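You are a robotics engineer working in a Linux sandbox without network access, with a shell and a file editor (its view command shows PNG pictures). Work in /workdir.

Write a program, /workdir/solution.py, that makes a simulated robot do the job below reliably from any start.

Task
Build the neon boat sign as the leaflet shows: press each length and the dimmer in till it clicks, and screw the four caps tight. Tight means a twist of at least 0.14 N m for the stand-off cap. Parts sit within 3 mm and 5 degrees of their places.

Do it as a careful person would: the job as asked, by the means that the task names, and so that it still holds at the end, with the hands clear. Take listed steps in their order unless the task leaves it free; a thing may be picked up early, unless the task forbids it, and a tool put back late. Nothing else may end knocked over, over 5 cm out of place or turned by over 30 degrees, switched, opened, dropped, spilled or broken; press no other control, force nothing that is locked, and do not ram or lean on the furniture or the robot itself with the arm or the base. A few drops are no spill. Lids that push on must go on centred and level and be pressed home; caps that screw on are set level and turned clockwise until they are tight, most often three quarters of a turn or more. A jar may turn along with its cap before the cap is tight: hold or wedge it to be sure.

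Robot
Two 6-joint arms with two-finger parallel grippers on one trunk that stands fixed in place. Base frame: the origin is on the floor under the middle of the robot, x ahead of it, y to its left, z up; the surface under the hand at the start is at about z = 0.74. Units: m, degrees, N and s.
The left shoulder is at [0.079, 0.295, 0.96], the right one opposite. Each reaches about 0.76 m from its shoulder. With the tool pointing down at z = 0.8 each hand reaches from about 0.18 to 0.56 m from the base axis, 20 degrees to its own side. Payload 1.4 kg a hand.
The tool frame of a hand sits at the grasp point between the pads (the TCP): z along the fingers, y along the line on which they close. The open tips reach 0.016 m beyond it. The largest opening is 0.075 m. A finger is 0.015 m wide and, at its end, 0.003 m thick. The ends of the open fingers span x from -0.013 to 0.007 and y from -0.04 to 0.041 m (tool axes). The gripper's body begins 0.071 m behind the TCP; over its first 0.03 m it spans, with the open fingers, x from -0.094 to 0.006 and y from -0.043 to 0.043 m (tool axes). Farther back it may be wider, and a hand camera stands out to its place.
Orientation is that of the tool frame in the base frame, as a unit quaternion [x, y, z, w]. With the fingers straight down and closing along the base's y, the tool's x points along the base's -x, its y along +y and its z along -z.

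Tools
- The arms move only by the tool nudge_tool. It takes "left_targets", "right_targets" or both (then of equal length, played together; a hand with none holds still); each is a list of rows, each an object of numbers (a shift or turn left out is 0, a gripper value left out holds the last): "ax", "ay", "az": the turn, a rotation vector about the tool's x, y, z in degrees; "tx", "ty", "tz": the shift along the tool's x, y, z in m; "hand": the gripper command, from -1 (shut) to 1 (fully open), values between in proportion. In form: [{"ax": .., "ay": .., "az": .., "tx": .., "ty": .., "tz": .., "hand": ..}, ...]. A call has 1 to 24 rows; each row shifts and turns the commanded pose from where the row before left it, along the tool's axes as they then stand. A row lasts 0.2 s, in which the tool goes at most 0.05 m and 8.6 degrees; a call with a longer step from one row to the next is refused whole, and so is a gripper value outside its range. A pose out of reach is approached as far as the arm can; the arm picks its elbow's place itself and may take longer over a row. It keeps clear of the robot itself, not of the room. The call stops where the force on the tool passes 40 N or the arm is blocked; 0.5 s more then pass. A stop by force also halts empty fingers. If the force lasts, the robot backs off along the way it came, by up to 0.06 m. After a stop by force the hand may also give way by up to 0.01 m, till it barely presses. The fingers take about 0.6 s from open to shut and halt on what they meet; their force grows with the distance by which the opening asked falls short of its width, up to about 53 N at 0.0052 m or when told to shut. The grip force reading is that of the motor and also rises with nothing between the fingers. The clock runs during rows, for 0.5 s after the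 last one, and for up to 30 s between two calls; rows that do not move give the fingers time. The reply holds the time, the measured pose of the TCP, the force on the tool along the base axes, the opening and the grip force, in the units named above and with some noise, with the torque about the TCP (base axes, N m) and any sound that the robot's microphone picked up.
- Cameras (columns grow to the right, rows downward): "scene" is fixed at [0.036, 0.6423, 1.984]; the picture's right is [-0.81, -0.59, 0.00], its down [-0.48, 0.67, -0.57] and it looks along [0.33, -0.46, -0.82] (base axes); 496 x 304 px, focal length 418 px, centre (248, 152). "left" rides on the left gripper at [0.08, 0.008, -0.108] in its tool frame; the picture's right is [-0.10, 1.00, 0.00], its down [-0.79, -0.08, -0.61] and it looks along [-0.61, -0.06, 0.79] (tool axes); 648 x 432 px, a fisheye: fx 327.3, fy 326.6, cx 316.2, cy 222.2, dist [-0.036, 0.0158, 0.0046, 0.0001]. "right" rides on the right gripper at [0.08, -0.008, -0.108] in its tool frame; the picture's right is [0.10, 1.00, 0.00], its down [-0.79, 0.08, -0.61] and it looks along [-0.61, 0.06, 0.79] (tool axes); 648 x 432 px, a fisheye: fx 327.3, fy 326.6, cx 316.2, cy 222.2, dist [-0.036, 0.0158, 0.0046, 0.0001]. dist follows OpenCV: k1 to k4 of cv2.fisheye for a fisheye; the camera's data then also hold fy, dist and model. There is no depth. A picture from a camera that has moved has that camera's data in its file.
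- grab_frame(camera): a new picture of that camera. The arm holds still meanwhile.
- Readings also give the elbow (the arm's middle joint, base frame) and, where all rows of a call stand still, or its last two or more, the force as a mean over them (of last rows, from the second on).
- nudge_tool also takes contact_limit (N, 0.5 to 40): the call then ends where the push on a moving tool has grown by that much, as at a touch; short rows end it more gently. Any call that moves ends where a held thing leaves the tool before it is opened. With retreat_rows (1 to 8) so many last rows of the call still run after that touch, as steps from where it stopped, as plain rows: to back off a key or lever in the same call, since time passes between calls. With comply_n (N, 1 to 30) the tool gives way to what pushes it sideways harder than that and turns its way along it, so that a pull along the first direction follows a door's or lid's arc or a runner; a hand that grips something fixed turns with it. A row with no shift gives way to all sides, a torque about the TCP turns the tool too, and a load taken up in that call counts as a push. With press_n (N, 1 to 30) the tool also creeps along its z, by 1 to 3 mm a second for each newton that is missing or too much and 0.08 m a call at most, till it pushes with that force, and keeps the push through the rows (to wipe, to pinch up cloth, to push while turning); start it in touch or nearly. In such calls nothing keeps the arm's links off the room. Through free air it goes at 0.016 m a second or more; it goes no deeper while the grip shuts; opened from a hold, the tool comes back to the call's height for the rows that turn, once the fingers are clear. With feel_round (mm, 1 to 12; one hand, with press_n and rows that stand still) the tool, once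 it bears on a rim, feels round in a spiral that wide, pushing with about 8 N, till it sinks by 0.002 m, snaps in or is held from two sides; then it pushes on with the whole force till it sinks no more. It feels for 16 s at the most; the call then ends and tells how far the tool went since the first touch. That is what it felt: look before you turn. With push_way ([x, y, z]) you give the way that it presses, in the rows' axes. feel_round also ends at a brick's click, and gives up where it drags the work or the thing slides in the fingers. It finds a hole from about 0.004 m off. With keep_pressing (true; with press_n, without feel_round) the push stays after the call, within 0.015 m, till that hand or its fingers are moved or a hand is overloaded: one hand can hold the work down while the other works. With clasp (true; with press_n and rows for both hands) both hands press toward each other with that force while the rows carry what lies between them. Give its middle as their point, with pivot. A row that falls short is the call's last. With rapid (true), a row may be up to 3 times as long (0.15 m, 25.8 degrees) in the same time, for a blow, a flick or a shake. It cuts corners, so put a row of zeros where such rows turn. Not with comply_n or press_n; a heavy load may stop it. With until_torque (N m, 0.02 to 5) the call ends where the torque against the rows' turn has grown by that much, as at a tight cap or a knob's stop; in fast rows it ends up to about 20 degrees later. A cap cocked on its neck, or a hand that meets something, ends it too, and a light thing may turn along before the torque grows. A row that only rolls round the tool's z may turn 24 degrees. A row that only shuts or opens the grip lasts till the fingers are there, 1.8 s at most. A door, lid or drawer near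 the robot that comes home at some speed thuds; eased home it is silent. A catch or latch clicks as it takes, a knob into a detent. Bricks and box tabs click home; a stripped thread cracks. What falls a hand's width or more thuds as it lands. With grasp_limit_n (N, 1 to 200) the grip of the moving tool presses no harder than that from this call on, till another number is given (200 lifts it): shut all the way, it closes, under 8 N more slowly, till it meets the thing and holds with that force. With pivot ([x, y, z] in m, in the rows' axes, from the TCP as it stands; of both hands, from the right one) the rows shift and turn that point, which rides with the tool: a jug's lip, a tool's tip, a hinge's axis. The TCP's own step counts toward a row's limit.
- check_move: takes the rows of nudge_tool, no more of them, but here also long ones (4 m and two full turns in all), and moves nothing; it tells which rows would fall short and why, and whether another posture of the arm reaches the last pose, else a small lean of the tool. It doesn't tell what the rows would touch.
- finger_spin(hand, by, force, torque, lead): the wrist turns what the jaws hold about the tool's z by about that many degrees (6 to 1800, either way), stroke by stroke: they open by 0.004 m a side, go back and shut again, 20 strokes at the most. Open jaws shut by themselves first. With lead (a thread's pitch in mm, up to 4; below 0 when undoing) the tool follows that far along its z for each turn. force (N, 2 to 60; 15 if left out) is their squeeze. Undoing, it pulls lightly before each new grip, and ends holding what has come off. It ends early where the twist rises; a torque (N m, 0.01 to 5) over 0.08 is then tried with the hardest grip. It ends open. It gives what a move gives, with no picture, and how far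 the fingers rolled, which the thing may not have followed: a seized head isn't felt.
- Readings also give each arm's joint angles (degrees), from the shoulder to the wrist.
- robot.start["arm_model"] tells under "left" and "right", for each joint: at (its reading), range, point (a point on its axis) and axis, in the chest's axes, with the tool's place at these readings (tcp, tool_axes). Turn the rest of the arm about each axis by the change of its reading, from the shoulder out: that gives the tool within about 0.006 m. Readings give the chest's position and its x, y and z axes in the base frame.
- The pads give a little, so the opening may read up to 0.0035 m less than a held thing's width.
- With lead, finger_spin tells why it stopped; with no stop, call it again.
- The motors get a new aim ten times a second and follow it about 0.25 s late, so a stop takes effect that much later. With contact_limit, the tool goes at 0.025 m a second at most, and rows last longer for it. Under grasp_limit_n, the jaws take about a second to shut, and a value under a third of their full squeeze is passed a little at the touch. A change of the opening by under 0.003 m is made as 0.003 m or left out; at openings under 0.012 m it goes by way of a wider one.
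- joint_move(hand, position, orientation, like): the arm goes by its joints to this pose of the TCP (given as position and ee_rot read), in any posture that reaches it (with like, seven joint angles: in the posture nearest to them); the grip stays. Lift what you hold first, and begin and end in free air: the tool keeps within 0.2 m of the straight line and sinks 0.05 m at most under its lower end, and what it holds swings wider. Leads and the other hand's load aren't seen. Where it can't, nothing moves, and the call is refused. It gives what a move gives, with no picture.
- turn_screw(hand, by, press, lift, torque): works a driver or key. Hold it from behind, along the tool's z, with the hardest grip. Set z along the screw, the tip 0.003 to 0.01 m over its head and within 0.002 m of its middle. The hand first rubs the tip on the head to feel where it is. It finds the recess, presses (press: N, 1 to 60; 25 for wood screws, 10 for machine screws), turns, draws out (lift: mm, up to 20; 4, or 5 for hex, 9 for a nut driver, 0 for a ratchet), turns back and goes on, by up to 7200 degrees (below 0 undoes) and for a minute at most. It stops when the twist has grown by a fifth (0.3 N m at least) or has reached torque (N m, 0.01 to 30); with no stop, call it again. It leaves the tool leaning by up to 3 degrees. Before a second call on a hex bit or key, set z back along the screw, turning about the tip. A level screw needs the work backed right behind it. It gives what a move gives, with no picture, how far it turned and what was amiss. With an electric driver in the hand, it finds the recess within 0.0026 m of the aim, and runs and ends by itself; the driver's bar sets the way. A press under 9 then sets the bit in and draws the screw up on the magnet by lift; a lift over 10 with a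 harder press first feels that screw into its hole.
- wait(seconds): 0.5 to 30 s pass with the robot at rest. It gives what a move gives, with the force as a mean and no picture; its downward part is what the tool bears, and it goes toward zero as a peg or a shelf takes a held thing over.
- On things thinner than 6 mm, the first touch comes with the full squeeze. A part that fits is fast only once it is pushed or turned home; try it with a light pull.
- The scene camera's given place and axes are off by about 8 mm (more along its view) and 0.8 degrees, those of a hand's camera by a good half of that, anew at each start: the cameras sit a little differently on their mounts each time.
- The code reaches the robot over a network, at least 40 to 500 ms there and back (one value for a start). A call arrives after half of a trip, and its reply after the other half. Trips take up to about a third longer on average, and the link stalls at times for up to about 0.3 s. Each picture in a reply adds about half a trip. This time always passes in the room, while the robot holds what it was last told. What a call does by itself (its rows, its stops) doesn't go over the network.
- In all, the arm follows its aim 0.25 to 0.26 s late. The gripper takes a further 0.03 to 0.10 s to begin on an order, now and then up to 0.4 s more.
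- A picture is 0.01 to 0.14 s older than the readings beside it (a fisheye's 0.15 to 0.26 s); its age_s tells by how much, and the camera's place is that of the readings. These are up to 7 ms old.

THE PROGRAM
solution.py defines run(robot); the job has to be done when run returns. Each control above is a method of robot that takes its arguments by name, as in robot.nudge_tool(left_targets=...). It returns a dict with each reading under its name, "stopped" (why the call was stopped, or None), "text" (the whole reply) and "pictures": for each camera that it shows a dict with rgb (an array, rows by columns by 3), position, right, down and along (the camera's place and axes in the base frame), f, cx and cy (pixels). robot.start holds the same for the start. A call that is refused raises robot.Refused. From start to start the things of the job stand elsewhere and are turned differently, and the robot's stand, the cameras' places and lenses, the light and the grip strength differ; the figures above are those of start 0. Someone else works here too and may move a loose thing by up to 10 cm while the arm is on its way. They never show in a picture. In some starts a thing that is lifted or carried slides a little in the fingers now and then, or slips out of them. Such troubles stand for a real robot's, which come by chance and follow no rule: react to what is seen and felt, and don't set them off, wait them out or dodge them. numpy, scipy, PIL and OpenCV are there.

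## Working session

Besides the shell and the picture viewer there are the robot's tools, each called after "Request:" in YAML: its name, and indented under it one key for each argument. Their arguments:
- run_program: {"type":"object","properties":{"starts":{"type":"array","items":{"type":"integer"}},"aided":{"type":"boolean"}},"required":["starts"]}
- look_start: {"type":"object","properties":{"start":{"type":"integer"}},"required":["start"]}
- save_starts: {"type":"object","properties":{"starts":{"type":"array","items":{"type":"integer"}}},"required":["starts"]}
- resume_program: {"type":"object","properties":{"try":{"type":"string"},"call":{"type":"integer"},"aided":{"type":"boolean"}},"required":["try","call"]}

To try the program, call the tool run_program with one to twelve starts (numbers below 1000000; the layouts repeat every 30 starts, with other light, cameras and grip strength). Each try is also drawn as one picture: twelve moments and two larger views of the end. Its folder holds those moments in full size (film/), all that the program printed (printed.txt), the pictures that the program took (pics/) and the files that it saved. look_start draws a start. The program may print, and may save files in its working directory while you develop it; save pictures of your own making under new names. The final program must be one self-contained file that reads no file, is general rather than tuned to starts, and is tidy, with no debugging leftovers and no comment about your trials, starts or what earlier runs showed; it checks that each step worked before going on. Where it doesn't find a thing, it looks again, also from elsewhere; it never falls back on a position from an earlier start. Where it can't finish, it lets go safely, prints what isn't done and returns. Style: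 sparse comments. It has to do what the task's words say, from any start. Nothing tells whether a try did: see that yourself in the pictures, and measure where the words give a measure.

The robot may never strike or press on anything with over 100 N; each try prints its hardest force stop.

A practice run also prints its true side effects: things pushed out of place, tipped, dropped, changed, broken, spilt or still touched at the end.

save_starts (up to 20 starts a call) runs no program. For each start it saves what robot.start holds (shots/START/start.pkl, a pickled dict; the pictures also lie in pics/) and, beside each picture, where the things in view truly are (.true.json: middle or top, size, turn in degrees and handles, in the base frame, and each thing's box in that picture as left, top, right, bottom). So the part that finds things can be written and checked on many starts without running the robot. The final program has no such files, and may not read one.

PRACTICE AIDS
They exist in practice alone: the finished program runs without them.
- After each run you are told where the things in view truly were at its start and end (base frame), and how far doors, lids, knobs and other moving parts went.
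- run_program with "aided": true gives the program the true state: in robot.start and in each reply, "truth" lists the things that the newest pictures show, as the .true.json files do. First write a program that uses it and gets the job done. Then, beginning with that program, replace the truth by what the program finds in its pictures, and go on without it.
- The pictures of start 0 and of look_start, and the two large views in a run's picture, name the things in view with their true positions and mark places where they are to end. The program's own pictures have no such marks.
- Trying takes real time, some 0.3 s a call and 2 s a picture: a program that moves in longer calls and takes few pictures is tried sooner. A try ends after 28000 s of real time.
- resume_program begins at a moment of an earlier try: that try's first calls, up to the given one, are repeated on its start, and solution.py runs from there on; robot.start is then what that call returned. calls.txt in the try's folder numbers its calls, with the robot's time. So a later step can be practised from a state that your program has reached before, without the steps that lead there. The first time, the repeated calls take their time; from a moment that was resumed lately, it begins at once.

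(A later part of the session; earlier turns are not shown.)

```bash
cd /workdir; cat src/40_arm.py src/50_bench.py
```

```text
# ---------------------------------------------------------------- the arms

# Joint offsets (degrees), then shift and turn of the arm's root and of its flange.
ERROR_MEAN = np.r_[np.zeros(8), -0.003, 0, -0.014, np.zeros(7)]
ERROR_SPREAD = np.r_[0.4, 0.6, 0.6, 2.5, 2, 0.7, np.array([9, 4, 3]) * MM, np.radians([0.2, 0.5, 0.5]),
                     np.array([8, 5, 7]) * MM, np.radians([0.7, 0.9, 4.5])]
SAG = np.array([0, 0.045, 0.022, 0.254, 0.607, 0])  # degrees per N m
BACKLASH = np.array([0.177, 0.097, 0.035, 0.057, 0.108, 0.066])
STIFFNESS = np.radians([80, 80, 80, 10, 10, 10])  # N m per degree
BIAS = np.array([0, -0.22, 0.05, -0.2, 0.04, 0])  # the middle of a joint's friction, degrees
JITTER = np.array([0.06, 0.14, 0.22, 0.13, 0.08, 0.1])  # how exactly a joint stops after a run
STICK = np.array([0.12, 0.17, 0.5, 0.15, 0.16, 0.1])  # and after a small step
LOW, HIGH = np.array([-100, -70, -68, -84, -78, -113]), np.array([100, 108, 74, 84, 78, 113])
ACROSS = 72  # how far an arm may swing in front of the trunk
SUBSETS, SHOULDER = grid(*[(0, 1)] * 6), np.eye(6)[1]
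MOST_LEAD = 9.9  # a joint that is led farther counts as blocked
PUSHES = grid(*[np.linspace(-0.35, 0.35, 15)] * 2, (-1,))
TOLERANCE = np.array([0.0005, 0.0005, 0.0012])
LOOSE = np.diag(1 / np.r_[0.001, 0.001, 0.001, np.radians([2.5, 2.5, 2])])


def sag(hand, q):
    torque = weight_torque(hand, q)
    return SAG * torque + np.array([0, 0, 0, 0.16, 0, 0]) * np.tanh(torque / 0.1)


def true_tool(hand, errors, sagged):
    root = pose(None, arm_root(hand))
    return root @ twist(errors[6:12]) @ inv(root) @ forward(hand, sagged + errors[:6]) @ twist(errors[12:])


class Arm:
    """One arm: knows its true pose from its calibration, and steers its joints through their friction."""

    def __init__(self, robot, hand):
        self.robot, self.hand = robot, hand
        self.errors, self.mount, self.gain = ERROR_MEAN.copy(), MOUNT[hand], np.ones(3)
        self.aim, self.adrift, self.sound = read_joints(hand, robot.start), True, ''
        self.low, self.high, self.trails = LOW.copy(), HIGH.copy(), np.zeros((2, 6, 3)).tolist()
        (self.low if hand == 'left' else self.high)[0] = -SIDE[hand] * ACROSS
        self.read(robot.start)

    def band(self, q):
        """How far a joint's reading trails its aim."""
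        load = abs(weight_torque(self.hand, q))
        return np.array([0.35, 0.06, 1.1, 1.12, 1.03, 0.8]) + load * (0, 0.15, 0, 0, 0, 0)

    def read(self, reply):
        reading = read_joints(self.hand, reply)
        self.q = reading - BACKLASH * np.clip(1.3 * (self.aim - reading) / self.band(reading), -1, 1)
        self.width, self.force = reply[self.hand + '_width'], np.array(reply[self.hand + '_ft_force'])
        self.reply = reply

    def tool_at(self, q):
        return true_tool(self.hand, self.errors, q + sag(self.hand, q))

    @property
    def tool(self):
        return self.tool_at(self.q)

    def sagged_joints(self, tools):
        root = pose(None, arm_root(self.hand))
        nominal = (root @ inv(twist(self.errors[6:12])) @ inv(root)) @ tools @ inv(twist(self.errors[12:]))
        return inverse(self.hand, nominal) - self.errors[:6]

    def joints(self, tools):
        """Joint angles for true tool poses; NaN for those out of reach."""
        sagged = self.sagged_joints(tools)
        q = sagged - sag(self.hand, sagged - sag(self.hand, sagged))
        q[~np.all((q > self.low) & (q < self.high), -1)] = np.nan
        return q

    def near(self, tool, offset):
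        """The shifted pose, leaned so that the sticky elbow need not turn on the way between the two."""
        q = self.sagged_joints(tool)
        leans = Rotation.from_rotvec(np.outer(np.linspace(-0.06, 0.06, 41), turn(2, np.nan_to_num(q[0]))[:, 1]))
        tools = pose(leans.as_matrix() @ tool[:3, :3], tool[:3, 3] + offset)
        bend = abs(self.joints(tools)[:, 2] - self.joints(tool)[2])
        return shifted(tool, offset) if np.isnan(bend).all() else tools[np.nanargmin(bend)]

    def send(self, aims, opening=None, opening_row=0, **options):
        """Plays joint aims as rows. A call that is cut short raises Trouble."""
        if self.adrift:
            self.jump(self.aim)
        rows, last = [], self.aim
        for aim in aims:
            for count in range(1, 200):
                poses = forward(self.hand, np.linspace(last, aim, count + 1))
                steps = untwist(inv(poses[:-1]) @ poses[1:])
                if norm(steps[:, :3]).max() < 0.048 and norm(steps[:, 3:]).max() < np.radians(8.4):
                    break
            rows += [dict(zip(('tx', 'ty', 'tz', 'ax', 'ay', 'az'), map(float, (*s[:3], *np.degrees(s[3:]))))) for s in steps]
            last = aim
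        if opening is not None:
            rows[opening_row]['hand'] = float(np.clip(2 * opening / WIDE_OPEN - 1, -1, 1))
        self.aim = last
        for first in range(0, len(rows), 24):
            reply = self.robot.nudge_tool(**{self.hand + '_targets': rows[first:first + 24]}, **options)
            self.sound += reply['text']
            if reply['stopped'] or 'out of reach' in reply['text']:
                self.aim, self.adrift = read_joints(self.hand, reply), True
                self.read(reply)
                raise Trouble(reply['stopped'] or 'a pose is out of reach')
        self.read(reply)

    def jump(self, q):
        """Moves by an absolute command, which also makes the aim known again."""
        tool, side = forward(self.hand, q), SIDE[self.hand]
        like = [-side * q[0], q[1], 0, q[2] + 90, q[3], side * q[4] + 90, -side * q[5]]
        self.adrift = False
        try:
            reply = self.robot.joint_move(hand=self.hand, position=tool[:3, 3].tolist(), like=[float(a) for a in like],
                                          orientation=Rotation.from_matrix(tool[:3, :3]).as_quat().tolist())
        except self.robot.Refused:
            return
        self.aim = q
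        self.sound += reply['text']
        self.read(reply)

    def lead(self, q, way):
        """The aim, less the angle, at which joints that turn this way come to rest."""
        back, forth = np.array([[np.median(seen[-25:]) for seen in side] for side in self.trails])
        return BIAS + way * (self.band(q) + BACKLASH) + (1 - way) / 2 * back + (1 + way) / 2 * forth

    def learn_friction(self, step):
        trail = self.aim - self.q - BIAS - np.sign(step) * (self.band(self.q) + BACKLASH)
        for j in np.flatnonzero((abs(step) > 1.2) & (abs(trail) < 0.8)):
            self.trails[int(step[j] > 0)][j].append(trail[j])

    def glide(self, path, opening=None, **options):
        """Follows joint poses, each joint led by its friction, and slows down at the end."""
        if np.isnan(path).any():
            raise Trouble('a pose is out of reach')
        aims, last, lead = [], self.q, self.aim - self.q
        for q in path:
            lead = np.where(abs(q - last) > 0.3, self.lead(q, np.sign(q - last)), lead)
            aims.append(q + lead)
            last, step = q, q - last
        longest = max(abs(step).max(), 0.1)
        ending = [aims[-1] - step * rest / longest for rest in (5, 2, 0.6, 0, 0) if rest < longest]
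        self.send(aims[:-1] + ending, opening, **options)
        self.learn_friction(step)
        self.adrift = abs(self.q - last).max() > 2.5
        if self.adrift: log('  ADRIFT',self.q-last) #dbg

    def miss(self, tool, q=None):
        now = self.tool_at(self.q if q is None else q)
        return np.r_[tool[:3, 3] - now[:3, 3], Rotation.from_matrix(tool[:3, :3] @ now[:3, :3].T).as_rotvec()]

    def step_to(self, tool, weights):
        """A joint move to a nearby pose, leaving still those joints whose jitter would do more harm than good."""
        def solve(parts, miss):
            return np.linalg.solve(np.swapaxes(parts, -1, -2) @ parts + np.eye(6) * 0.01, (miss @ parts)[..., None])[..., 0]

        jac, miss = weights @ np.radians(jacobian(self.hand, self.q)), weights @ self.miss(tool)
        steps = solve(jac * SUBSETS[:, None], miss)
        jitter = np.where(abs(steps) > 1.2, JITTER, STICK) * SUBSETS * norm(jac.T)
        best = (norm(steps @ jac.T - miss) ** 2 + norm(jitter) ** 2).argmin()
        step = steps[best] + solve(jac * SUBSETS[best], weights @ self.miss(tool, self.q + steps[best]))
        return step * SUBSETS[best]

    def creep(self, step):
        """A short, slow move: takes up the slack in the joints that have to turn, then turns them together."""
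        if not np.all((self.q + step > self.low - 2) & (self.q + step < self.high + 2)):
            raise Trouble('a pose is out of reach')
        way, middle = np.sign(step), self.lead(self.q, 0)
        start = self.q + np.where(way == 0, middle + 0.85 * (self.aim - self.q - middle), self.lead(self.q, way))
        start = np.where((way * (self.aim - start) > 0) & (abs(step) < 0.5), self.aim, start)
        aims = np.linspace(start, start + step, int(abs(step).max() / 1.2) + 2)
        self.send([*aims[int(abs(start - self.aim).max() < 0.6):], aims[-1]])
        self.learn_friction(step)

    def ease(self, tool, weights=LOOSE):
        self.creep(self.step_to(tool, weights))

    def settle(self, tool, weights=LOOSE, within=1.8, tries=4):
        """Creeps up on a nearby pose, till the weighted miss is small enough."""
        for _ in range(tries):
            if abs(weights @ self.miss(tool)).max() < within or not self.step_to(tool, weights).any():
                break
            self.ease(tool, weights)

    def nod(self, q, depth):
        """The turn of the shoulder alone that lowers the tool so far: the one move that keeps to its line."""
        return SHOULDER * np.degrees(depth / -jacobian(self.hand, q)[2, 1])

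    def raised(self, tool, height):
        q = self.joints(tool)
        if np.isnan(q).any():
            raise Trouble('a pose is out of reach')
        return self.tool_at(q - self.nod(q, height))

    def sink_to(self, tool, beyond):
        self.creep(self.nod(self.q, beyond - self.miss(tool)[2]))

    def aiming_weights(self, points):
        """Weighs a miss by what it does to these points, and hardly at all along the way that the shoulder lowers them."""
        levers = np.asarray(points) - self.tool[:3, 3]
        shifts = [np.c_[np.eye(3), np.cross(np.eye(3), lever).T] / TOLERANCE[:, None] for lever in levers]
        weights = np.concatenate(shifts + [np.eye(6)[3:] / np.radians(2)])
        way = unit(weights @ jacobian(self.hand, self.q)[:, 1])
        return weights - 0.7 * np.outer(way, way @ weights)

    def pushes(self, q, point, slants=PUSHES):
        """For pushes of various slants: the joints' leads for each newton downward, and the most newtons to be had."""
        leads = slants @ jacobian(self.hand, q, point)[..., :3, :] / STIFFNESS
        return leads, MOST_LEAD / abs(leads).max(-1)

    def push(self, point, force):
        """Bears down on what the hand touches, at a slant if need be; tells whether the joints had that much to give."""
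        leads, most = self.pushes(self.q, point)
        best = (np.minimum(most, force) - 8 * norm(PUSHES[:, :2]) ** 2).argmax()
        aim = self.q + leads[best] * min(most[best], force)
        self.send([*np.linspace(self.aim, aim, int(abs(aim - self.aim).max() / 2.5) + 2)[1:], aim])
        log('    push %.0f of %.0f slant'%(force,most[best]),PUSHES[best,:2],'F',self.force,'lead',self.aim-self.q,'w %.1f'%(self.width*1000),'snap' in self.sound) #dbg
        return most[best] >= force

    def grip(self, opening, **options):
        """Takes the strain off the joints, then moves the fingers."""
        try:
            self.send([self.q + self.lead(self.q, 0)] * 2, opening, -1, **options)
        except Trouble:
            self.send([self.aim], opening, **options)

    def look(self):
        reply = self.robot.grab_frame(camera=self.hand)
        shot, self.sound = reply['pictures'][self.hand], self.sound + reply['text']
        self.gain = table_gain(shot['rgb'], self.gain)
        picture = Picture(shot, self.gain, self.mount, self.width)
        picture.q, picture.hand = self.q, self.hand
        picture.place(self.tool)
        return picture


class Calibration:
    """Finds the arms' errors and the board's place from pictures of the board."""

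    def __init__(self, arms):
        self.arms, self.views, self.board = arms, [], flat_pose(0.45, 0, BOARD_Z, 90)

    def add(self, picture, fit):
        if not self.views:
            self.board = flat_pose(*fit.pose[:2, 3], BOARD_Z, yaw_of(fit.pose))
        floor = np.diag(np.r_[[0.0003] * 3, np.radians([0.07] * 3)] ** 2)
        weight = np.linalg.cholesky(np.linalg.inv(np.linalg.inv(fit.information + np.eye(6) * 10) + floor)).T
        self.views.append([picture.hand, picture.q + sag(picture.hand, picture.q), inv(fit.pose) @ picture.camera, weight])
        self.solve(3 if len(self.views) < 20 else 1)

    def move_board(self, board):
        for view in self.views:
            view[2] = inv(board) @ self.board @ view[2]
        self.board = board

    def solve(self, rounds):
        groups = {hand: [np.array(c) for c in zip(*(v[1:] for v in self.views if v[0] == hand))] for hand in self.arms}

        def misses(hand, errors, board):
            q, cameras, weights = groups[hand]
            seen = cameras @ inv(self.arms[hand].mount)
            modelled = inv(flat_pose(*board[:2], BOARD_Z, board[2])) @ true_tool(hand, errors, q)
            spin = Rotation.from_matrix(modelled[:, :3, :3] @ np.swapaxes(seen[:, :3, :3], 1, 2)).as_rotvec()
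            return (weights @ np.c_[modelled[:, :3, 3] - seen[:, :3, 3], spin][..., None])[..., 0]

        spread = np.r_[ERROR_SPREAD, ERROR_SPREAD, 0.1, 0.1, 20]
        for _ in range(rounds):
            x = np.concatenate([arm.errors for arm in self.arms.values()] + [self.board[:2, 3], [yaw_of(self.board)]])
            normal, gradient = np.eye(39), (x - np.r_[ERROR_MEAN, ERROR_MEAN, x[36:]]) / spread
            for number, hand in enumerate(self.arms):
                if not groups[hand]:
                    continue
                own = np.r_[18 * number:18 * number + 18, 36:39]
                values = np.array([misses(hand, v[:18], v[18:]) for v in x[own] + np.r_[[np.zeros(21)], np.diag(spread[own]) * 1e-4]])
                trust = np.repeat(1 / (1 + norm(values[0]) ** 2 / 100), 6)
                jac = (values[1:] - values[0]).reshape(21, -1) / 1e-4
                normal[np.ix_(own, own)] += (jac * trust) @ jac.T
                gradient[own] += (jac * trust) @ values[0].ravel()
            x -= np.linalg.solve(normal, gradient) * spread
            for number, arm in enumerate(self.arms.values()):
                arm.errors = x[18 * number:18 * number + 18]
            self.board = flat_pose(*x[36:38], BOARD_Z, x[38])
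# ---------------------------------------------------------------- the bench: what lies where, and where there is room

ROBOT_FRONT = 0.15


def hand_points():
    """Points along a finger's edges, and points on the rest of the hand."""
    front, back = FINGER_RINGS[:3, 1], FINGER_RINGS[:3, 2]
    rails = [*FINGER_RINGS[:3].swapaxes(0, 1), (2 * front + back) / 3, (front + 2 * back) / 3]
    edges = np.concatenate([resample(rail[i:i + 2], step) for rail in rails for i, step in ((0, 0.003), (1, 0.007))])
    body = [grid(np.linspace(-0.094, 0.008, 7), np.linspace(-0.045, 0.045, 6), (-0.071, -0.105)),
            grid(np.linspace(-0.052, 0.008, 4), (-0.04, 0.04), (-0.05,)),
            grid((-0.085, -0.005), (-0.04, 0.04), (-0.14, -0.2)),
            grid((0.03, 0.05), (-0.01, 0.01), (-0.11,))]
    return edges, np.concatenate(body)


FINGER_POINTS, BODY_POINTS = hand_points()
CAMERA_POINTS = grid((-0.015, 0.015), (-0.015, 0.015), (-0.026, 0.002))


def fingers(opening):
    return np.concatenate([finger(FINGER_POINTS, side, opening) for side in (1, -1)])


def fixtures(place):
    """Footprints, in the part's frame, of the clips, stops or stud at a place."""
    shape = place.shape
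    if shape.name == 'cap':
        return [grid((-0.003, 0.003), (-0.003, 0.003), (0,))]
    line, along = shape.line, tangents(shape.line)
    spots = [(line[0] - 0.002 * along[0], along[0], 0.001, 0.004), (line[-1] + 0.002 * along[-1], along[-1], 0.001, 0.004)]
    for clip in place.clips:
        way = along[norm(line[:, :2] - clip).argmin()]
        spots += [(np.r_[clip, 0] + side * (shape.width / 2 + 0.0018) * np.cross(UP, way), way, 0.004, 0.0012) for side in (1, -1)]
    return [at + grid((-long, long), (-wide, wide)) @ np.array([way, np.cross(UP, way)]) for at, way, long, wide in spots]


class Relief:
    """The heights of all that stands on the table, a millimetre to the cell."""

    def __init__(self, bench, without=None):
        self.fine = cv2.resize(bench.clutter(), None, fx=3, fy=3, interpolation=cv2.INTER_NEAREST)
        layers = [(BOARD_Z, apply(bench.board, grid(*np.outer(BOARD_HALF, (-1, 1)), (0,))))]
        solids = [(t.pose, t.shape) for t in bench.things if t is not without]
        for place in bench.places:
            seat = bench.board @ place.seat
            layers += [(BOARD_Z + CLIP_HEIGHT, apply(seat, outline)) for outline in fixtures(place)]
            solids += [(seat, place.shape)] * (place.state != 'empty')
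        for frame, shape in solids:
            rings = apply(frame, shape.rings)
            layers += [(rings[..., 2].max(), np.concatenate(pair)) for pair in zip(rings, rings[1:])]
        for top, outline in sorted(layers, key=lambda layer: layer[0]):
            cv2.fillConvexPoly(self.fine, cv2.convexHull(self.cells(outline)), float(top))
        self.fine = cv2.dilate(self.fine, np.ones((3, 3), np.uint8))
        self.coarse = cv2.dilate(self.fine, np.ones((19, 19), np.uint8))

    def cells(self, points):
        cells = np.rint((points[..., :2] - (TABLE[:2, 3] - TABLE_HALF)) / MM + 1).astype(np.int32)
        return np.clip(cells, 0, np.array(self.fine.shape[::-1], np.int32) - 1)

    def room_below(self, layer, points):
        cells = self.cells(points)
        return (points[..., 2] - layer[cells[..., 1], cells[..., 0]]).min(-1)

    def clearance(self, arm, tools, opening):
        """How far the hand could sink from each pose; negative where it would touch something."""
        body = apply(tools, np.r_[BODY_POINTS, apply(arm.mount, CAMERA_POINTS)])
        tips = apply(tools, fingers(opening))
        room = np.minimum(self.room_below(self.fine, tips), self.room_below(self.coarse, body) - 0.005)
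        return np.where(np.any((body[..., 0] < ROBOT_FRONT) & (body[..., 2] < 0.92), -1), -1.0, room)


class Bench:
    def __init__(self, calibration):
        self.calibration, self.places, self.things = calibration, make_places(), []
        self.cells = apply(TABLE, plane_points(TABLE_HALF, CELL))
        self.bare, self.open, self.pale = (np.zeros(self.cells.shape[:2], bool) for _ in range(3))

    @property
    def board(self):
        return self.calibration.board

    def off_board(self, points):
        return (abs(apply(inv(self.board), points)[..., :2]) - BOARD_HALF).max(-1)

    def is_on_table(self, points):
        cells = np.rint((points[..., :2] - TABLE[:2, 3] + TABLE_HALF) / CELL).astype(int)
        table = (self.bare | self.near_things(0.015)) & (self.off_board(self.cells) > 0)
        return table[cells[..., 1].clip(0, len(table) - 1), cells[..., 0].clip(0, table.shape[1] - 1)].mean() > 0.95

    def near_things(self, radius, without=None):
        near = np.zeros(self.bare.shape, np.uint8)
        for thing in self.things:
            if thing is not without:
                line = np.rint((apply(inv(TABLE) @ thing.pose, thing.shape.line)[:, :2] + TABLE_HALF) / CELL).astype(np.int32)
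                cv2.polylines(near, [np.r_[line, line[-1:]]], False, 1, int((2 * radius + thing.shape.width) / CELL))
        return near > 0

    def remove(self, thing):
        self.bare |= self.near_things(0.008) & ~self.near_things(0.008, thing)
        self.open |= self.near_things(0.02) & ~self.near_things(0.02, thing)
        self.things.remove(thing)

    def note(self, picture):
        """Takes in what a picture shows of the table and of the parts on it."""
        at, clear = top_view(picture, 0)
        bare, floor, pale = (sample(picture.mask(colour), at) * clear > 0.9 for colour in ('table', 'floor', 'grey'))
        self.bare, self.open, self.pale = self.bare | bare, self.open | bare | floor, self.pale | pale
        for thing in [t for t in self.things if is_gone(picture, t)]:
            self.remove(thing)
        for new in find_parts(picture, list({p.shape: 0 for p in self.places}), self.off_board(self.cells) < 0.003):
            same = [t for t in self.things if overlap(t, new)]
            if all(new.distance < t.distance + 0.03 for t in same):
                new.misfits = [place for t in same for place in t.misfits]
                self.things = [t for t in self.things if t not in same] + [new]

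    def clutter(self):
        """Heights for what is neither table nor part: small things are low, large ones may be tall."""
        unknown = np.uint8(~self.open & ~self.near_things(0.02) & (self.off_board(self.cells) > 0.035))
        unknown &= cv2.dilate(np.uint8(self.pale & ~self.open), disc(10))
        large = cv2.dilate(cv2.morphologyEx(unknown, cv2.MORPH_OPEN, disc(8)), disc(8)) & unknown & (self.cells[..., 0] > 0.55)
        return np.float32(TABLE_Z + 0.02 * cv2.morphologyEx(unknown, cv2.MORPH_OPEN, disc(1)) + 0.25 * large)

    def free_spots(self, shape, thing=None):
        """Poses on the table with room around the part, and a cost for those with little."""
        free = (self.bare | self.near_things(0.006)) & ~self.near_things(0.003, thing) & (self.off_board(self.cells) > 0)
        room = cv2.distanceTransform(cv2.morphologyEx(np.uint8(free), cv2.MORPH_CLOSE, disc(1)), cv2.DIST_L2, 3) * CELL
        cells = np.argwhere(room[::8, ::8] > 0.02)[:, ::-1] * 8
        yaws = [0] if shape.name == 'cap' else np.arange(0, 360, 30)
        at, yaw = np.repeat(cells * CELL - TABLE_HALF, len(yaws), 0), np.tile(yaws, len(cells))
        local = flat_pose(*at.T, 0, yaw)
        line = np.rint((apply(local, shape.line)[..., :2] + TABLE_HALF) / CELL).astype(int)
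        least = room[line[..., 1].clip(0, room.shape[0] - 1), line[..., 0].clip(0, room.shape[1] - 1)].min(1) - shape.width / 2
        keep = (least > (0.021 if shape is not shape.upright else 0.016)) & (local[:, 0, 3] + TABLE[0, 3] < 0.68)
        return TABLE @ local[keep], (0.05 - least[keep]).clip(0) ** 2 * 1200


def is_gone(picture, thing):
    at = picture.pixels(thing.pose, thing.shape.line[None] + 0.008 * UP)
    near = norm(thing.pose[:3, 3] - picture.camera[:3, 3]) < max(thing.distance + 0.05, 0.3)
    return near and (sample(cv2.erode(picture.mask('table'), disc(4)) * picture.clear, at) > 0.9).mean() > 0.4


def overlap(a, b):
    return norm(apply(a.pose, a.shape.line)[:, None] - apply(b.pose, b.shape.line)).min() < 0.011
```

```bash
cd /workdir; cat src/60_plan.py src/70_hands.py
```

```text
# ---------------------------------------------------------------- planning grasps

PITCHES = (-30, -15, 0, 12, 24, 33, 41, 47, 52)
PAD = np.array([(x, 0, z) for x, z in grid(np.arange(-20, 6.5, 0.5), np.arange(0, 16.1, 0.5)) if x > -4.5 - 0.9 * (16 - z)]) * MM
GAP = 0.0045  # between an open finger and the part
HOVER = 0.04
CAP_OPENING = 0.034
DRAG = np.array([0, 0.026, -0.007])  # rolls a length from its side onto its foot


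class Grasps:
    """Tool poses in a part's frame, before and after the fingers have squared it up, with openings and costs."""

    def __init__(self, shape, askew=False):
        rolls, skews = ((0, -10, 10, -20, 20), (0, -16, 16, -30, 30)) if askew else ((0,), (0,))
        if len(shape.line) == 1:
            sites, headings, skews = np.zeros((15, 3)), np.arange(0, 180, 12), (0,)
        else:
            line = resample(shape.line, 0.002)
            picks = np.unique(np.linspace(2, len(line) - 3, min(len(line) - 4, 25)).round().astype(int))
            sites, headings = line[picks], np.degrees(np.arctan2(*tangents(line)[picks, 1::-1].T))
        tips = (0.0025, 0.0058) if shape.name != 'cap' and shape.radius < 0.04 and not askew else (0.0025,)
        site, about, pitch, roll, skew, tip = grid(range(len(sites)), (0, 180), PITCHES, rolls, skews, tips).T
        self.sites, headings, slant = sites[site.astype(int)], headings[site.astype(int)], np.sin(np.radians(abs(roll)))
        self.opening = (shape.width + 0.011 * np.sin(np.radians(abs(skew)))) / np.cos(np.radians(skew)) + 2 * GAP
        tip = np.maximum(tip, 0.0012 + ((self.opening - shape.width) / 2 + 0.0027) * slant)
        middles = {}
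        for angle in PITCHES:
            pad = PAD @ (turn(1, -angle) @ DOWN).T
            middles[angle] = pad[pad[:, 2] < pad[:, 2].min() + 0.0065, 0].mean(), pad[:, 2].min()
        ahead, lowest = np.array([middles[angle] for angle in pitch]).T
        rise = (tip + shape.width / 2 * slant - 0.007) / np.cos(np.radians(roll)) - lowest
        centre = pose(turn(2, headings), self.sites + 0.007 * UP)
        hand = pose(turn(2, about)) @ pose(turn(1, -pitch) @ DOWN, np.c_[-ahead, 0 * rise, rise])
        self.tools, self.squared = centre @ pose(turn(2, skew) @ turn(0, roll)) @ hand, centre @ hand
        off_centre = norm(self.sites - shape.line.mean(0))
        self.cost = (((pitch - 5) / 38) ** 2 + 2 * (pitch > 50) + (tip > 0.0055) + (skew / 14) ** 2 + (roll / 9) ** 2
                     + (off_centre / 0.06) ** 2 + grip_flaws(shape, self.sites))


def grip_flaws(shape, sites):
    """Costs for gripping in a tight bend or at the very end."""
    if len(shape.line) == 1:
        return 0
    line = resample(shape.line, 0.002)
    near = norm(sites[:, None] - line) < 0.008
    along = tangents(line)
    bend = np.array([angle_between(along[n][0], along[n][-1]) for n in near])
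    return (bend / 40) ** 2 + 0.25 * (8 - near.sum(1)).clip(0) ** 1.5


grasps_for = functools.cache(Grasps)


@functools.cache
def touches_for(shape):
    """Poses in which the shut fingertips lie on a length's upper side, near its foot, and leave it room to roll."""
    heading, pitch, along = grid(np.arange(0, 360, 15), PITCHES, (-0.3, 0, 0.3)).T
    rot = turn(2, heading) @ turn(1, -pitch) @ DOWN
    points = apply(pose(rot), fingers(0))
    flat, early, late = (points @ turn(0, -angle)[:, 2] for angle in (0, 20, 60))
    rows, corner = np.arange(len(rot)), early.argmin(1)
    clear = (flat.min(1) > flat[rows, corner] - 0.001) & (late.min(1) > late[rows, corner] - 0.001)
    tools = pose(rot, along[:, None] * shape.line[-1] + (0, 0.0035, 0.012) - points[rows, corner])
    return tools[clear], (((pitch - 5) / 38) ** 2 + 2 * abs(along))[clear]


@functools.cache
def pokes():
    """Poses in which the shut fingertips stand on the origin."""
    heading, pitch = grid(np.arange(0, 360, 15), PITCHES).T
    rot = turn(2, heading) @ turn(1, -pitch) @ DOWN
    lowest = [p[p[:, 2] < p[:, 2].min() + 0.0005].mean(0) for p in apply(pose(rot), fingers(0))]
    return pose(rot, -np.array(lowest)), (pitch / 30) ** 2


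def weakness(arm, tools, wanted):
    """A cost for poses in which the arm cannot press hard."""
    cost, slants = np.zeros(wanted.shape), grid(*[(-0.25, 0, 0.25)] * 2, (-1,))
    most = arm.pushes(arm.sagged_joints(tools[wanted]), tools[wanted][:, :3, 3], slants)[1].max(-1)
    cost[wanted] = ((30 - most).clip(0) / 7) ** 2
    return cost


def strain(arm, tools, lift=HOVER):
    """A cost for joints near their limits, at the poses or above them; infinite out of reach."""
    cost = 0
    for q in (arm.sagged_joints(tools), arm.sagged_joints(shifted(tools, lift * UP))):
        margin = np.nan_to_num(np.minimum(q - arm.low, arm.high - q), nan=-1)
        near = np.sum((1 - margin / (12, 12, 22, 12, 12, 12)).clip(0) ** 2, -1)
        cost = np.maximum(cost, np.where(margin.min(-1) > 3, 4 * near + (q[..., 5] / 130) ** 2, np.inf))
    return cost


def clearances(relief, arm, tools, openings, wanted):
    """The hand's clearance at the wanted poses, each with its opening."""
    room = np.full(wanted.shape, -1.0)
    openings = np.broadcast_to(openings, wanted.shape)
    for opening in np.unique(openings[wanted]):
        chosen = wanted & (openings == opening)
        room[chosen] = relief.clearance(arm, tools[chosen], opening)
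    return room


def rate(relief, arm, tools, openings):
    cost = strain(arm, tools)
    return np.where(clearances(relief, arm, tools, openings, np.isfinite(cost)) > 0.0005, cost, np.inf)


def rate_seats(bench, relief, arm, place, holds):
    """For tool poses in the part's frame: the cost of seating it, the part's pose there, and how far short of home it stays."""
    shape = place.shape
    yaw, lean = grid(shape.turns, (0, -5, 5, -10, 10, -16, 16, -23, 23) if shape.on_side else (0,)).T
    slope = np.sin(np.radians(lean))
    seats = bench.board @ place.seat @ pose(turn(2, yaw)) @ pose(turn(0, lean), np.c_[0 * slope, 3 * slope, 6 * abs(slope)] * MM)
    tools = seats @ holds[:, None]
    cost = strain(arm, tools) + 0.8 * (lean != 0) + (lean / 9) ** 2
    room = np.minimum(*(clearances(relief, arm, tools, shape.width + gap, np.isfinite(cost)) for gap in (0, 0.006)))
    short = (0.0008 - room).clip(0)
    cost = np.where(short < 0.0075, cost + (short > 0) + (short / 0.004) ** 2 + weakness(arm, tools, short < 0.0075), np.inf)
    best = cost.argmin(1)
    rows = np.arange(len(holds))
    return cost[rows, best], seats[best], short[rows, best]


def longest_stroke(relief, arm, seat, hold):
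    """A cap's poses along the longest clockwise turn that the hand can give it from this grip."""
    caps = seat @ pose(turn(2, -np.arange(0, 720, 7.5)))
    free = rate(relief, arm, caps @ hold, CAP_OPENING) < 3
    run = max(np.split(np.arange(len(free)), np.flatnonzero(~free)), key=len)[1:]
    return caps[run[max(len(run) - 19, 0) // 2:][:19]]


def lever(place, sites):
    """How far a grip lies from the line between the clips."""
    return norm(sites[:, None, :2] - np.linspace(place.clips[0], place.clips[-1], 7)[2:-2]).min(1)


def diverse(cost, grasps, count):
    """Indices of cheap grasps that differ from one another."""
    chosen, cost = [], cost.copy()
    while len(chosen) < count and np.isfinite(cost.min()):
        chosen.append(cost.argmin())
        alike = np.einsum('ij,nij->n', grasps.tools[chosen[-1], :3, :3], grasps.tools[:, :3, :3]) > 2.9
        cost[alike] += 1.5
        cost[chosen[-1]] = np.inf
    return chosen


def set_down(shape, hold):
    """The tool's pose, from a spot on the table, at which the held part or a finger meets the table."""
    points = np.r_[shape.points, apply(hold, fingers(shape.width + 0.003))]
    return shifted(hold, -points[:, 2].min() * UP)


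class Move:
    """What an arm is to do with a loose part: 'seat' it, 'roll' it onto its foot, or 'carry' it to a spot on the table."""

    def __init__(self, kind, cost, arm, thing, hold, squared=None, opening=0, spot=None):
        self.kind, self.cost, self.arm, self.thing = kind, cost, arm, thing
        self.hold, self.squared, self.opening, self.spot = hold, squared, opening, spot


def cheapest(moves):
    return min((move for move in moves if move and np.isfinite(move.cost)), key=lambda move: move.cost, default=None)


class Planner:
    """Plans the next move that brings a loose part to its place."""

    def __init__(self, bench, arms, thing, place):
        self.bench, self.arms, self.thing, self.place = bench, arms, thing, place
        self.relief, self.emptied = Relief(bench), Relief(bench, thing)
        self.final = grasps_for(place.shape)
        self.seat_costs = {arm: self.final.cost + self.seating(arm) for arm in arms}

    def seating(self, arm):
        if self.place.shape.name == 'cap':
            seat, holds = self.bench.board @ self.place.seat, self.final.tools[:len(PITCHES)]
            steps = np.array([len(longest_stroke(self.relief, arm, seat, hold)) for hold in holds])
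            return np.resize(np.where(steps > 4, 20 / np.maximum(steps, 1), np.inf), len(self.final.cost))
        cost = rate_seats(self.bench, self.relief, arm, self.place, self.final.tools)[0]
        return cost + (lever(self.place, self.final.sites) / 0.025) ** 2

    def best(self):
        if self.thing.shape is not self.place.shape:
            return self.roll(self.thing.pose) or self.carry(False)
        direct = cheapest(map(self.direct, self.arms))
        if direct and direct.cost < min(cost.min() for cost in self.seat_costs.values()) + 3.5:
            return direct
        return cheapest([direct, self.carry(True)]) or self.carry(False)

    def direct(self, arm):
        cost = rate(self.relief, arm, self.thing.pose @ self.final.tools, self.final.opening) + self.seat_costs[arm]
        best = cost.argmin()
        return Move('seat', cost[best], arm, self.thing, self.final.tools[best], self.final.squared[best], self.final.opening[best])

    def roll(self, lies):
        shape = self.thing.shape
        swept = apply(lies, shape.line[:, None] + np.outer(np.arange(0, 0.026, 0.004), (0, 1, 0)))
        if self.emptied.room_below(self.emptied.fine, swept.reshape(-1, 3)) < -0.002 or not self.bench.is_on_table(swept):
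            return None
        holds, cost = touches_for(shape)
        tools = lies @ np.array([shifted(holds, t * DRAG) for t in (0, 0.5, 1, 1.2)])
        costs = {arm: cost + rate(self.emptied, arm, tools, 0).max(0) for arm in self.arms}
        return cheapest(Move('roll', c.min(), arm, self.thing, holds[c.argmin()]) for arm, c in costs.items())

    def carry(self, last):
        """A move on the table: the last one before seating, or else one toward a handier spot."""
        shape, (spots, crowded) = self.thing.shape, self.bench.free_spots(self.thing.shape, self.thing)
        finals = [(arm, i) for arm in self.arms for i in diverse(self.seat_costs[arm], self.final, 4)]
        if not finals or not len(spots):
            return None
        if last:
            after = np.array([self.seat_costs[arm][i] + strain(arm, spots @ self.final.tools[i]) for arm, i in finals])
        else:
            root = arm_root(min(finals, key=lambda f: self.seat_costs[f[0]][f[1]])[0].hand)
            after = (abs(norm(spots[:, :2, 3] - root[:2]) - 0.36)[None] / 0.05) ** 1.5
        worth = after.min(0) + crowded + 2 * norm(spots[:, :2, 3] - self.thing.pose[:2, 3])
        order = np.argsort(worth)[:np.isfinite(worth).sum()]
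        spots, worth, follow = spots[order], worth[order], after.argmin(0)[order]
        grasps, options = grasps_for(shape, True), []
        for arm in self.arms:
            picks = grasps.cost + rate(self.relief, arm, self.thing.pose @ grasps.tools, grasps.opening)
            for index in diverse(picks, grasps, 4):
                hold = set_down(shape, grasps.squared[index])
                cost = picks[index] + worth + strain(arm, spots @ hold)
                options += [(cost[s], arm, index, hold, s) for s in np.argsort(cost)[:150] if np.isfinite(cost[s])]
        for cost, arm, index, hold, s in sorted(options, key=lambda o: o[0]):
            checks = [(arm, hold)] + [(a, self.final.tools[i]) for a, i in finals[follow[s]:follow[s] + last]]
            if (all(self.emptied.clearance(a, shifted(spots[s] @ h, MM * UP), shape.width + 0.01) > 0 for a, h in checks)
                    and (shape is shape.upright or self.roll(spots[s]))):
                return Move('carry', cost + 2.5, arm, self.thing, grasps.tools[index], grasps.squared[index],
                            grasps.opening[index], spots[s])
        return None
# ---------------------------------------------------------------- getting about and looking

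HOME = np.array([0.0, 5, 5, 75, 0, 0])
GAZE = unit(np.array([0, -0.2, 1]))  # toward the free part of a hand's picture
VIEW_ANGLES = grid(np.arange(-90, 91, 15), np.arange(-30, 46, 7.5), np.arange(-24, 25, 12))


class Cell:
    """Both arms at the bench."""

    def __init__(self, robot):
        self.robot, self.arms = robot, {hand: Arm(robot, hand) for hand in SIDE}
        self.calibration = Calibration(self.arms)
        self.bench = Bench(self.calibration)
        self.busy, self.held, self.grasp, self.first_grasp = self.arms['left'], None, None, None

    def load(self, tools):
        return apply(tools @ inv(self.grasp), self.held.shape.points[::7])

    def route(self, arm, goal):
        """A joint path that keeps the hand and its load off the things on the table."""
        def room(q):
            tools = arm.tool_at(q)
            below = relief.clearance(arm, tools, arm.width)
            return np.minimum(below, relief.room_below(relief.fine, self.load(tools))) if self.held else below

        relief = Relief(self.bench)
        ends = np.array([arm.q, goal])
        first, last = np.minimum(room(ends) - 0.004, 0.03)
        for drawn in sorted(grid(*[(0, 0.2, 0.5, 1)] * 2), key=sum):
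            path = np.r_[ends[:1], ends + drawn[:, None] * (HOME - ends) * (0, 1, 1, 1, 1, 0), ends[1:]]
            legs = [room(np.linspace(a, b, int(abs(b - a).max() / 2) + 2)).min() for a, b in zip(path, path[1:])]
            if legs[0] > first and legs[1] > min(max(first, last) + 0.03 * drawn.any(), 0.03) and legs[2] > last:
                break
        return [b for a, b in zip(path, path[1:]) if abs(b - a).max() > 0.01] or [goal]

    def travel(self, arm, tools, opening=None):
        """Goes to the first of the poses and on through the others, with the other arm out of the way."""
        goals = arm.joints(np.array(tools))
        if np.isnan(goals).any():
            raise Trouble('a pose is out of reach')
        self.busy = arm
        for other in self.arms.values():
            parked = HOME + (60 * SIDE[other.hand], 0, 0, 0, 0, 0)
            if other is not arm and abs(other.q - parked).max() > 5:
                other.glide(self.route(other, parked))
        arm.glide([*self.route(arm, goals[0]), *goals[1:]], opening)

    def view(self, arm, point, distance, wish=(0, -10, 0), room=0.04):
        """Takes a picture of a point, with the tool's heading, pitch and roll near those wished for."""
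        point = np.array(point, float)
        away = point - arm_root(arm.hand)
        heading, pitch, roll = VIEW_ANGLES.T
        rot = turn(2, np.degrees(np.arctan2(away[1], away[0])) + heading) @ turn(1, -pitch) @ turn(0, roll) @ DOWN @ arm.mount[:3, :3]
        tools = pose(rot, point - distance * rot @ GAZE) @ inv(arm.mount)
        cost = strain(arm, tools, 0) + norm((VIEW_ANGLES - wish) / (45, 20, 20)) ** 2
        cost[clearances(Relief(self.bench), arm, tools, WIDE_OPEN, np.isfinite(cost)) < room] = np.inf
        if not np.isfinite(cost.min()):
            return None
        self.travel(arm, [tools[cost.argmin()]], WIDE_OPEN)
        return arm.look()

    def nearest_arm(self, point):
        return self.arms['left' if point[1] > 0 else 'right']

    def survey(self):
        """Looks over the table, and calibrates each camera on its fingers and each arm on the board."""
        pictures = []
        for arm in self.arms.values():
            side = SIDE[arm.hand]
            spots = ((0.36, 0.55), (0.6, 0.55), (0.6, 0.27), (0.33, 0.25), (0.3, 0), (0.47, 0))
            own = [p for p in (self.view(arm, (x, side * y, TABLE_Z), 0.37) for x, y in spots) if p]
            self.find_mount(arm, own)
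            self.calibrate(arm, own)
            pictures += own
        for picture in pictures:
            picture.place(self.arms[picture.hand].tool_at(picture.q))
            self.bench.note(picture)

    def find_mount(self, arm, pictures):
        for count in (4, 2, 1):
            greenest = sorted(pictures, key=lambda p: -p.mask('table')[200:340].mean())[:count]
            mount = fit_mount(arm.hand, greenest)
            if mount is not None:
                arm.mount = mount
                for picture in pictures:
                    picture.set_mount(mount)
                    picture.place(picture.tool)
                return
        raise Trouble('the %s camera does not show the fingers' % arm.hand)

    def add_board_view(self, picture):
        """Finds the board near where it is expected, or else anywhere."""
        picture.place(self.arms[picture.hand].tool_at(picture.q))
        fit = self.calibration.views and find_board_near(picture, self.bench.places, [self.bench.board])
        fit = fit or search_board(picture, self.bench.places)
        if fit:
            self.calibration.add(picture, fit)
        return bool(fit)

    def calibrate(self, arm, pictures):
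        side = SIDE[arm.hand]
        if not sum(self.add_board_view(p) for p in pictures[:-4:-1]):
            for x, y, heading in grid((0.45, 0.38, 0.52), (-0.05, -0.18, 0.08), (0, 40)):
                picture = self.view(arm, (x, y, TABLE_Z), 0.34, (side * heading, -10, 0))
                if picture and self.add_board_view(picture):
                    break
            else:
                raise Trouble('the board is nowhere to be seen')
        wishes = (((0, 0), (-50, 0, 0)), ((0.05, 0.05), (0, 25, 20)), ((0.03, -0.07), (0, 20, -20)),
                  ((-0.06, -0.04), (50, -10, 0)), ((-0.05, 0.07), (0, -15, 0)), ((0.02, 0.08), (70, 5, 0)))
        for (x, y), wish in wishes:
            picture = self.view(arm, self.bench.board[:3, 3] + (x, side * y, 0), 0.22, wish)
            if picture:
                self.add_board_view(picture)
```

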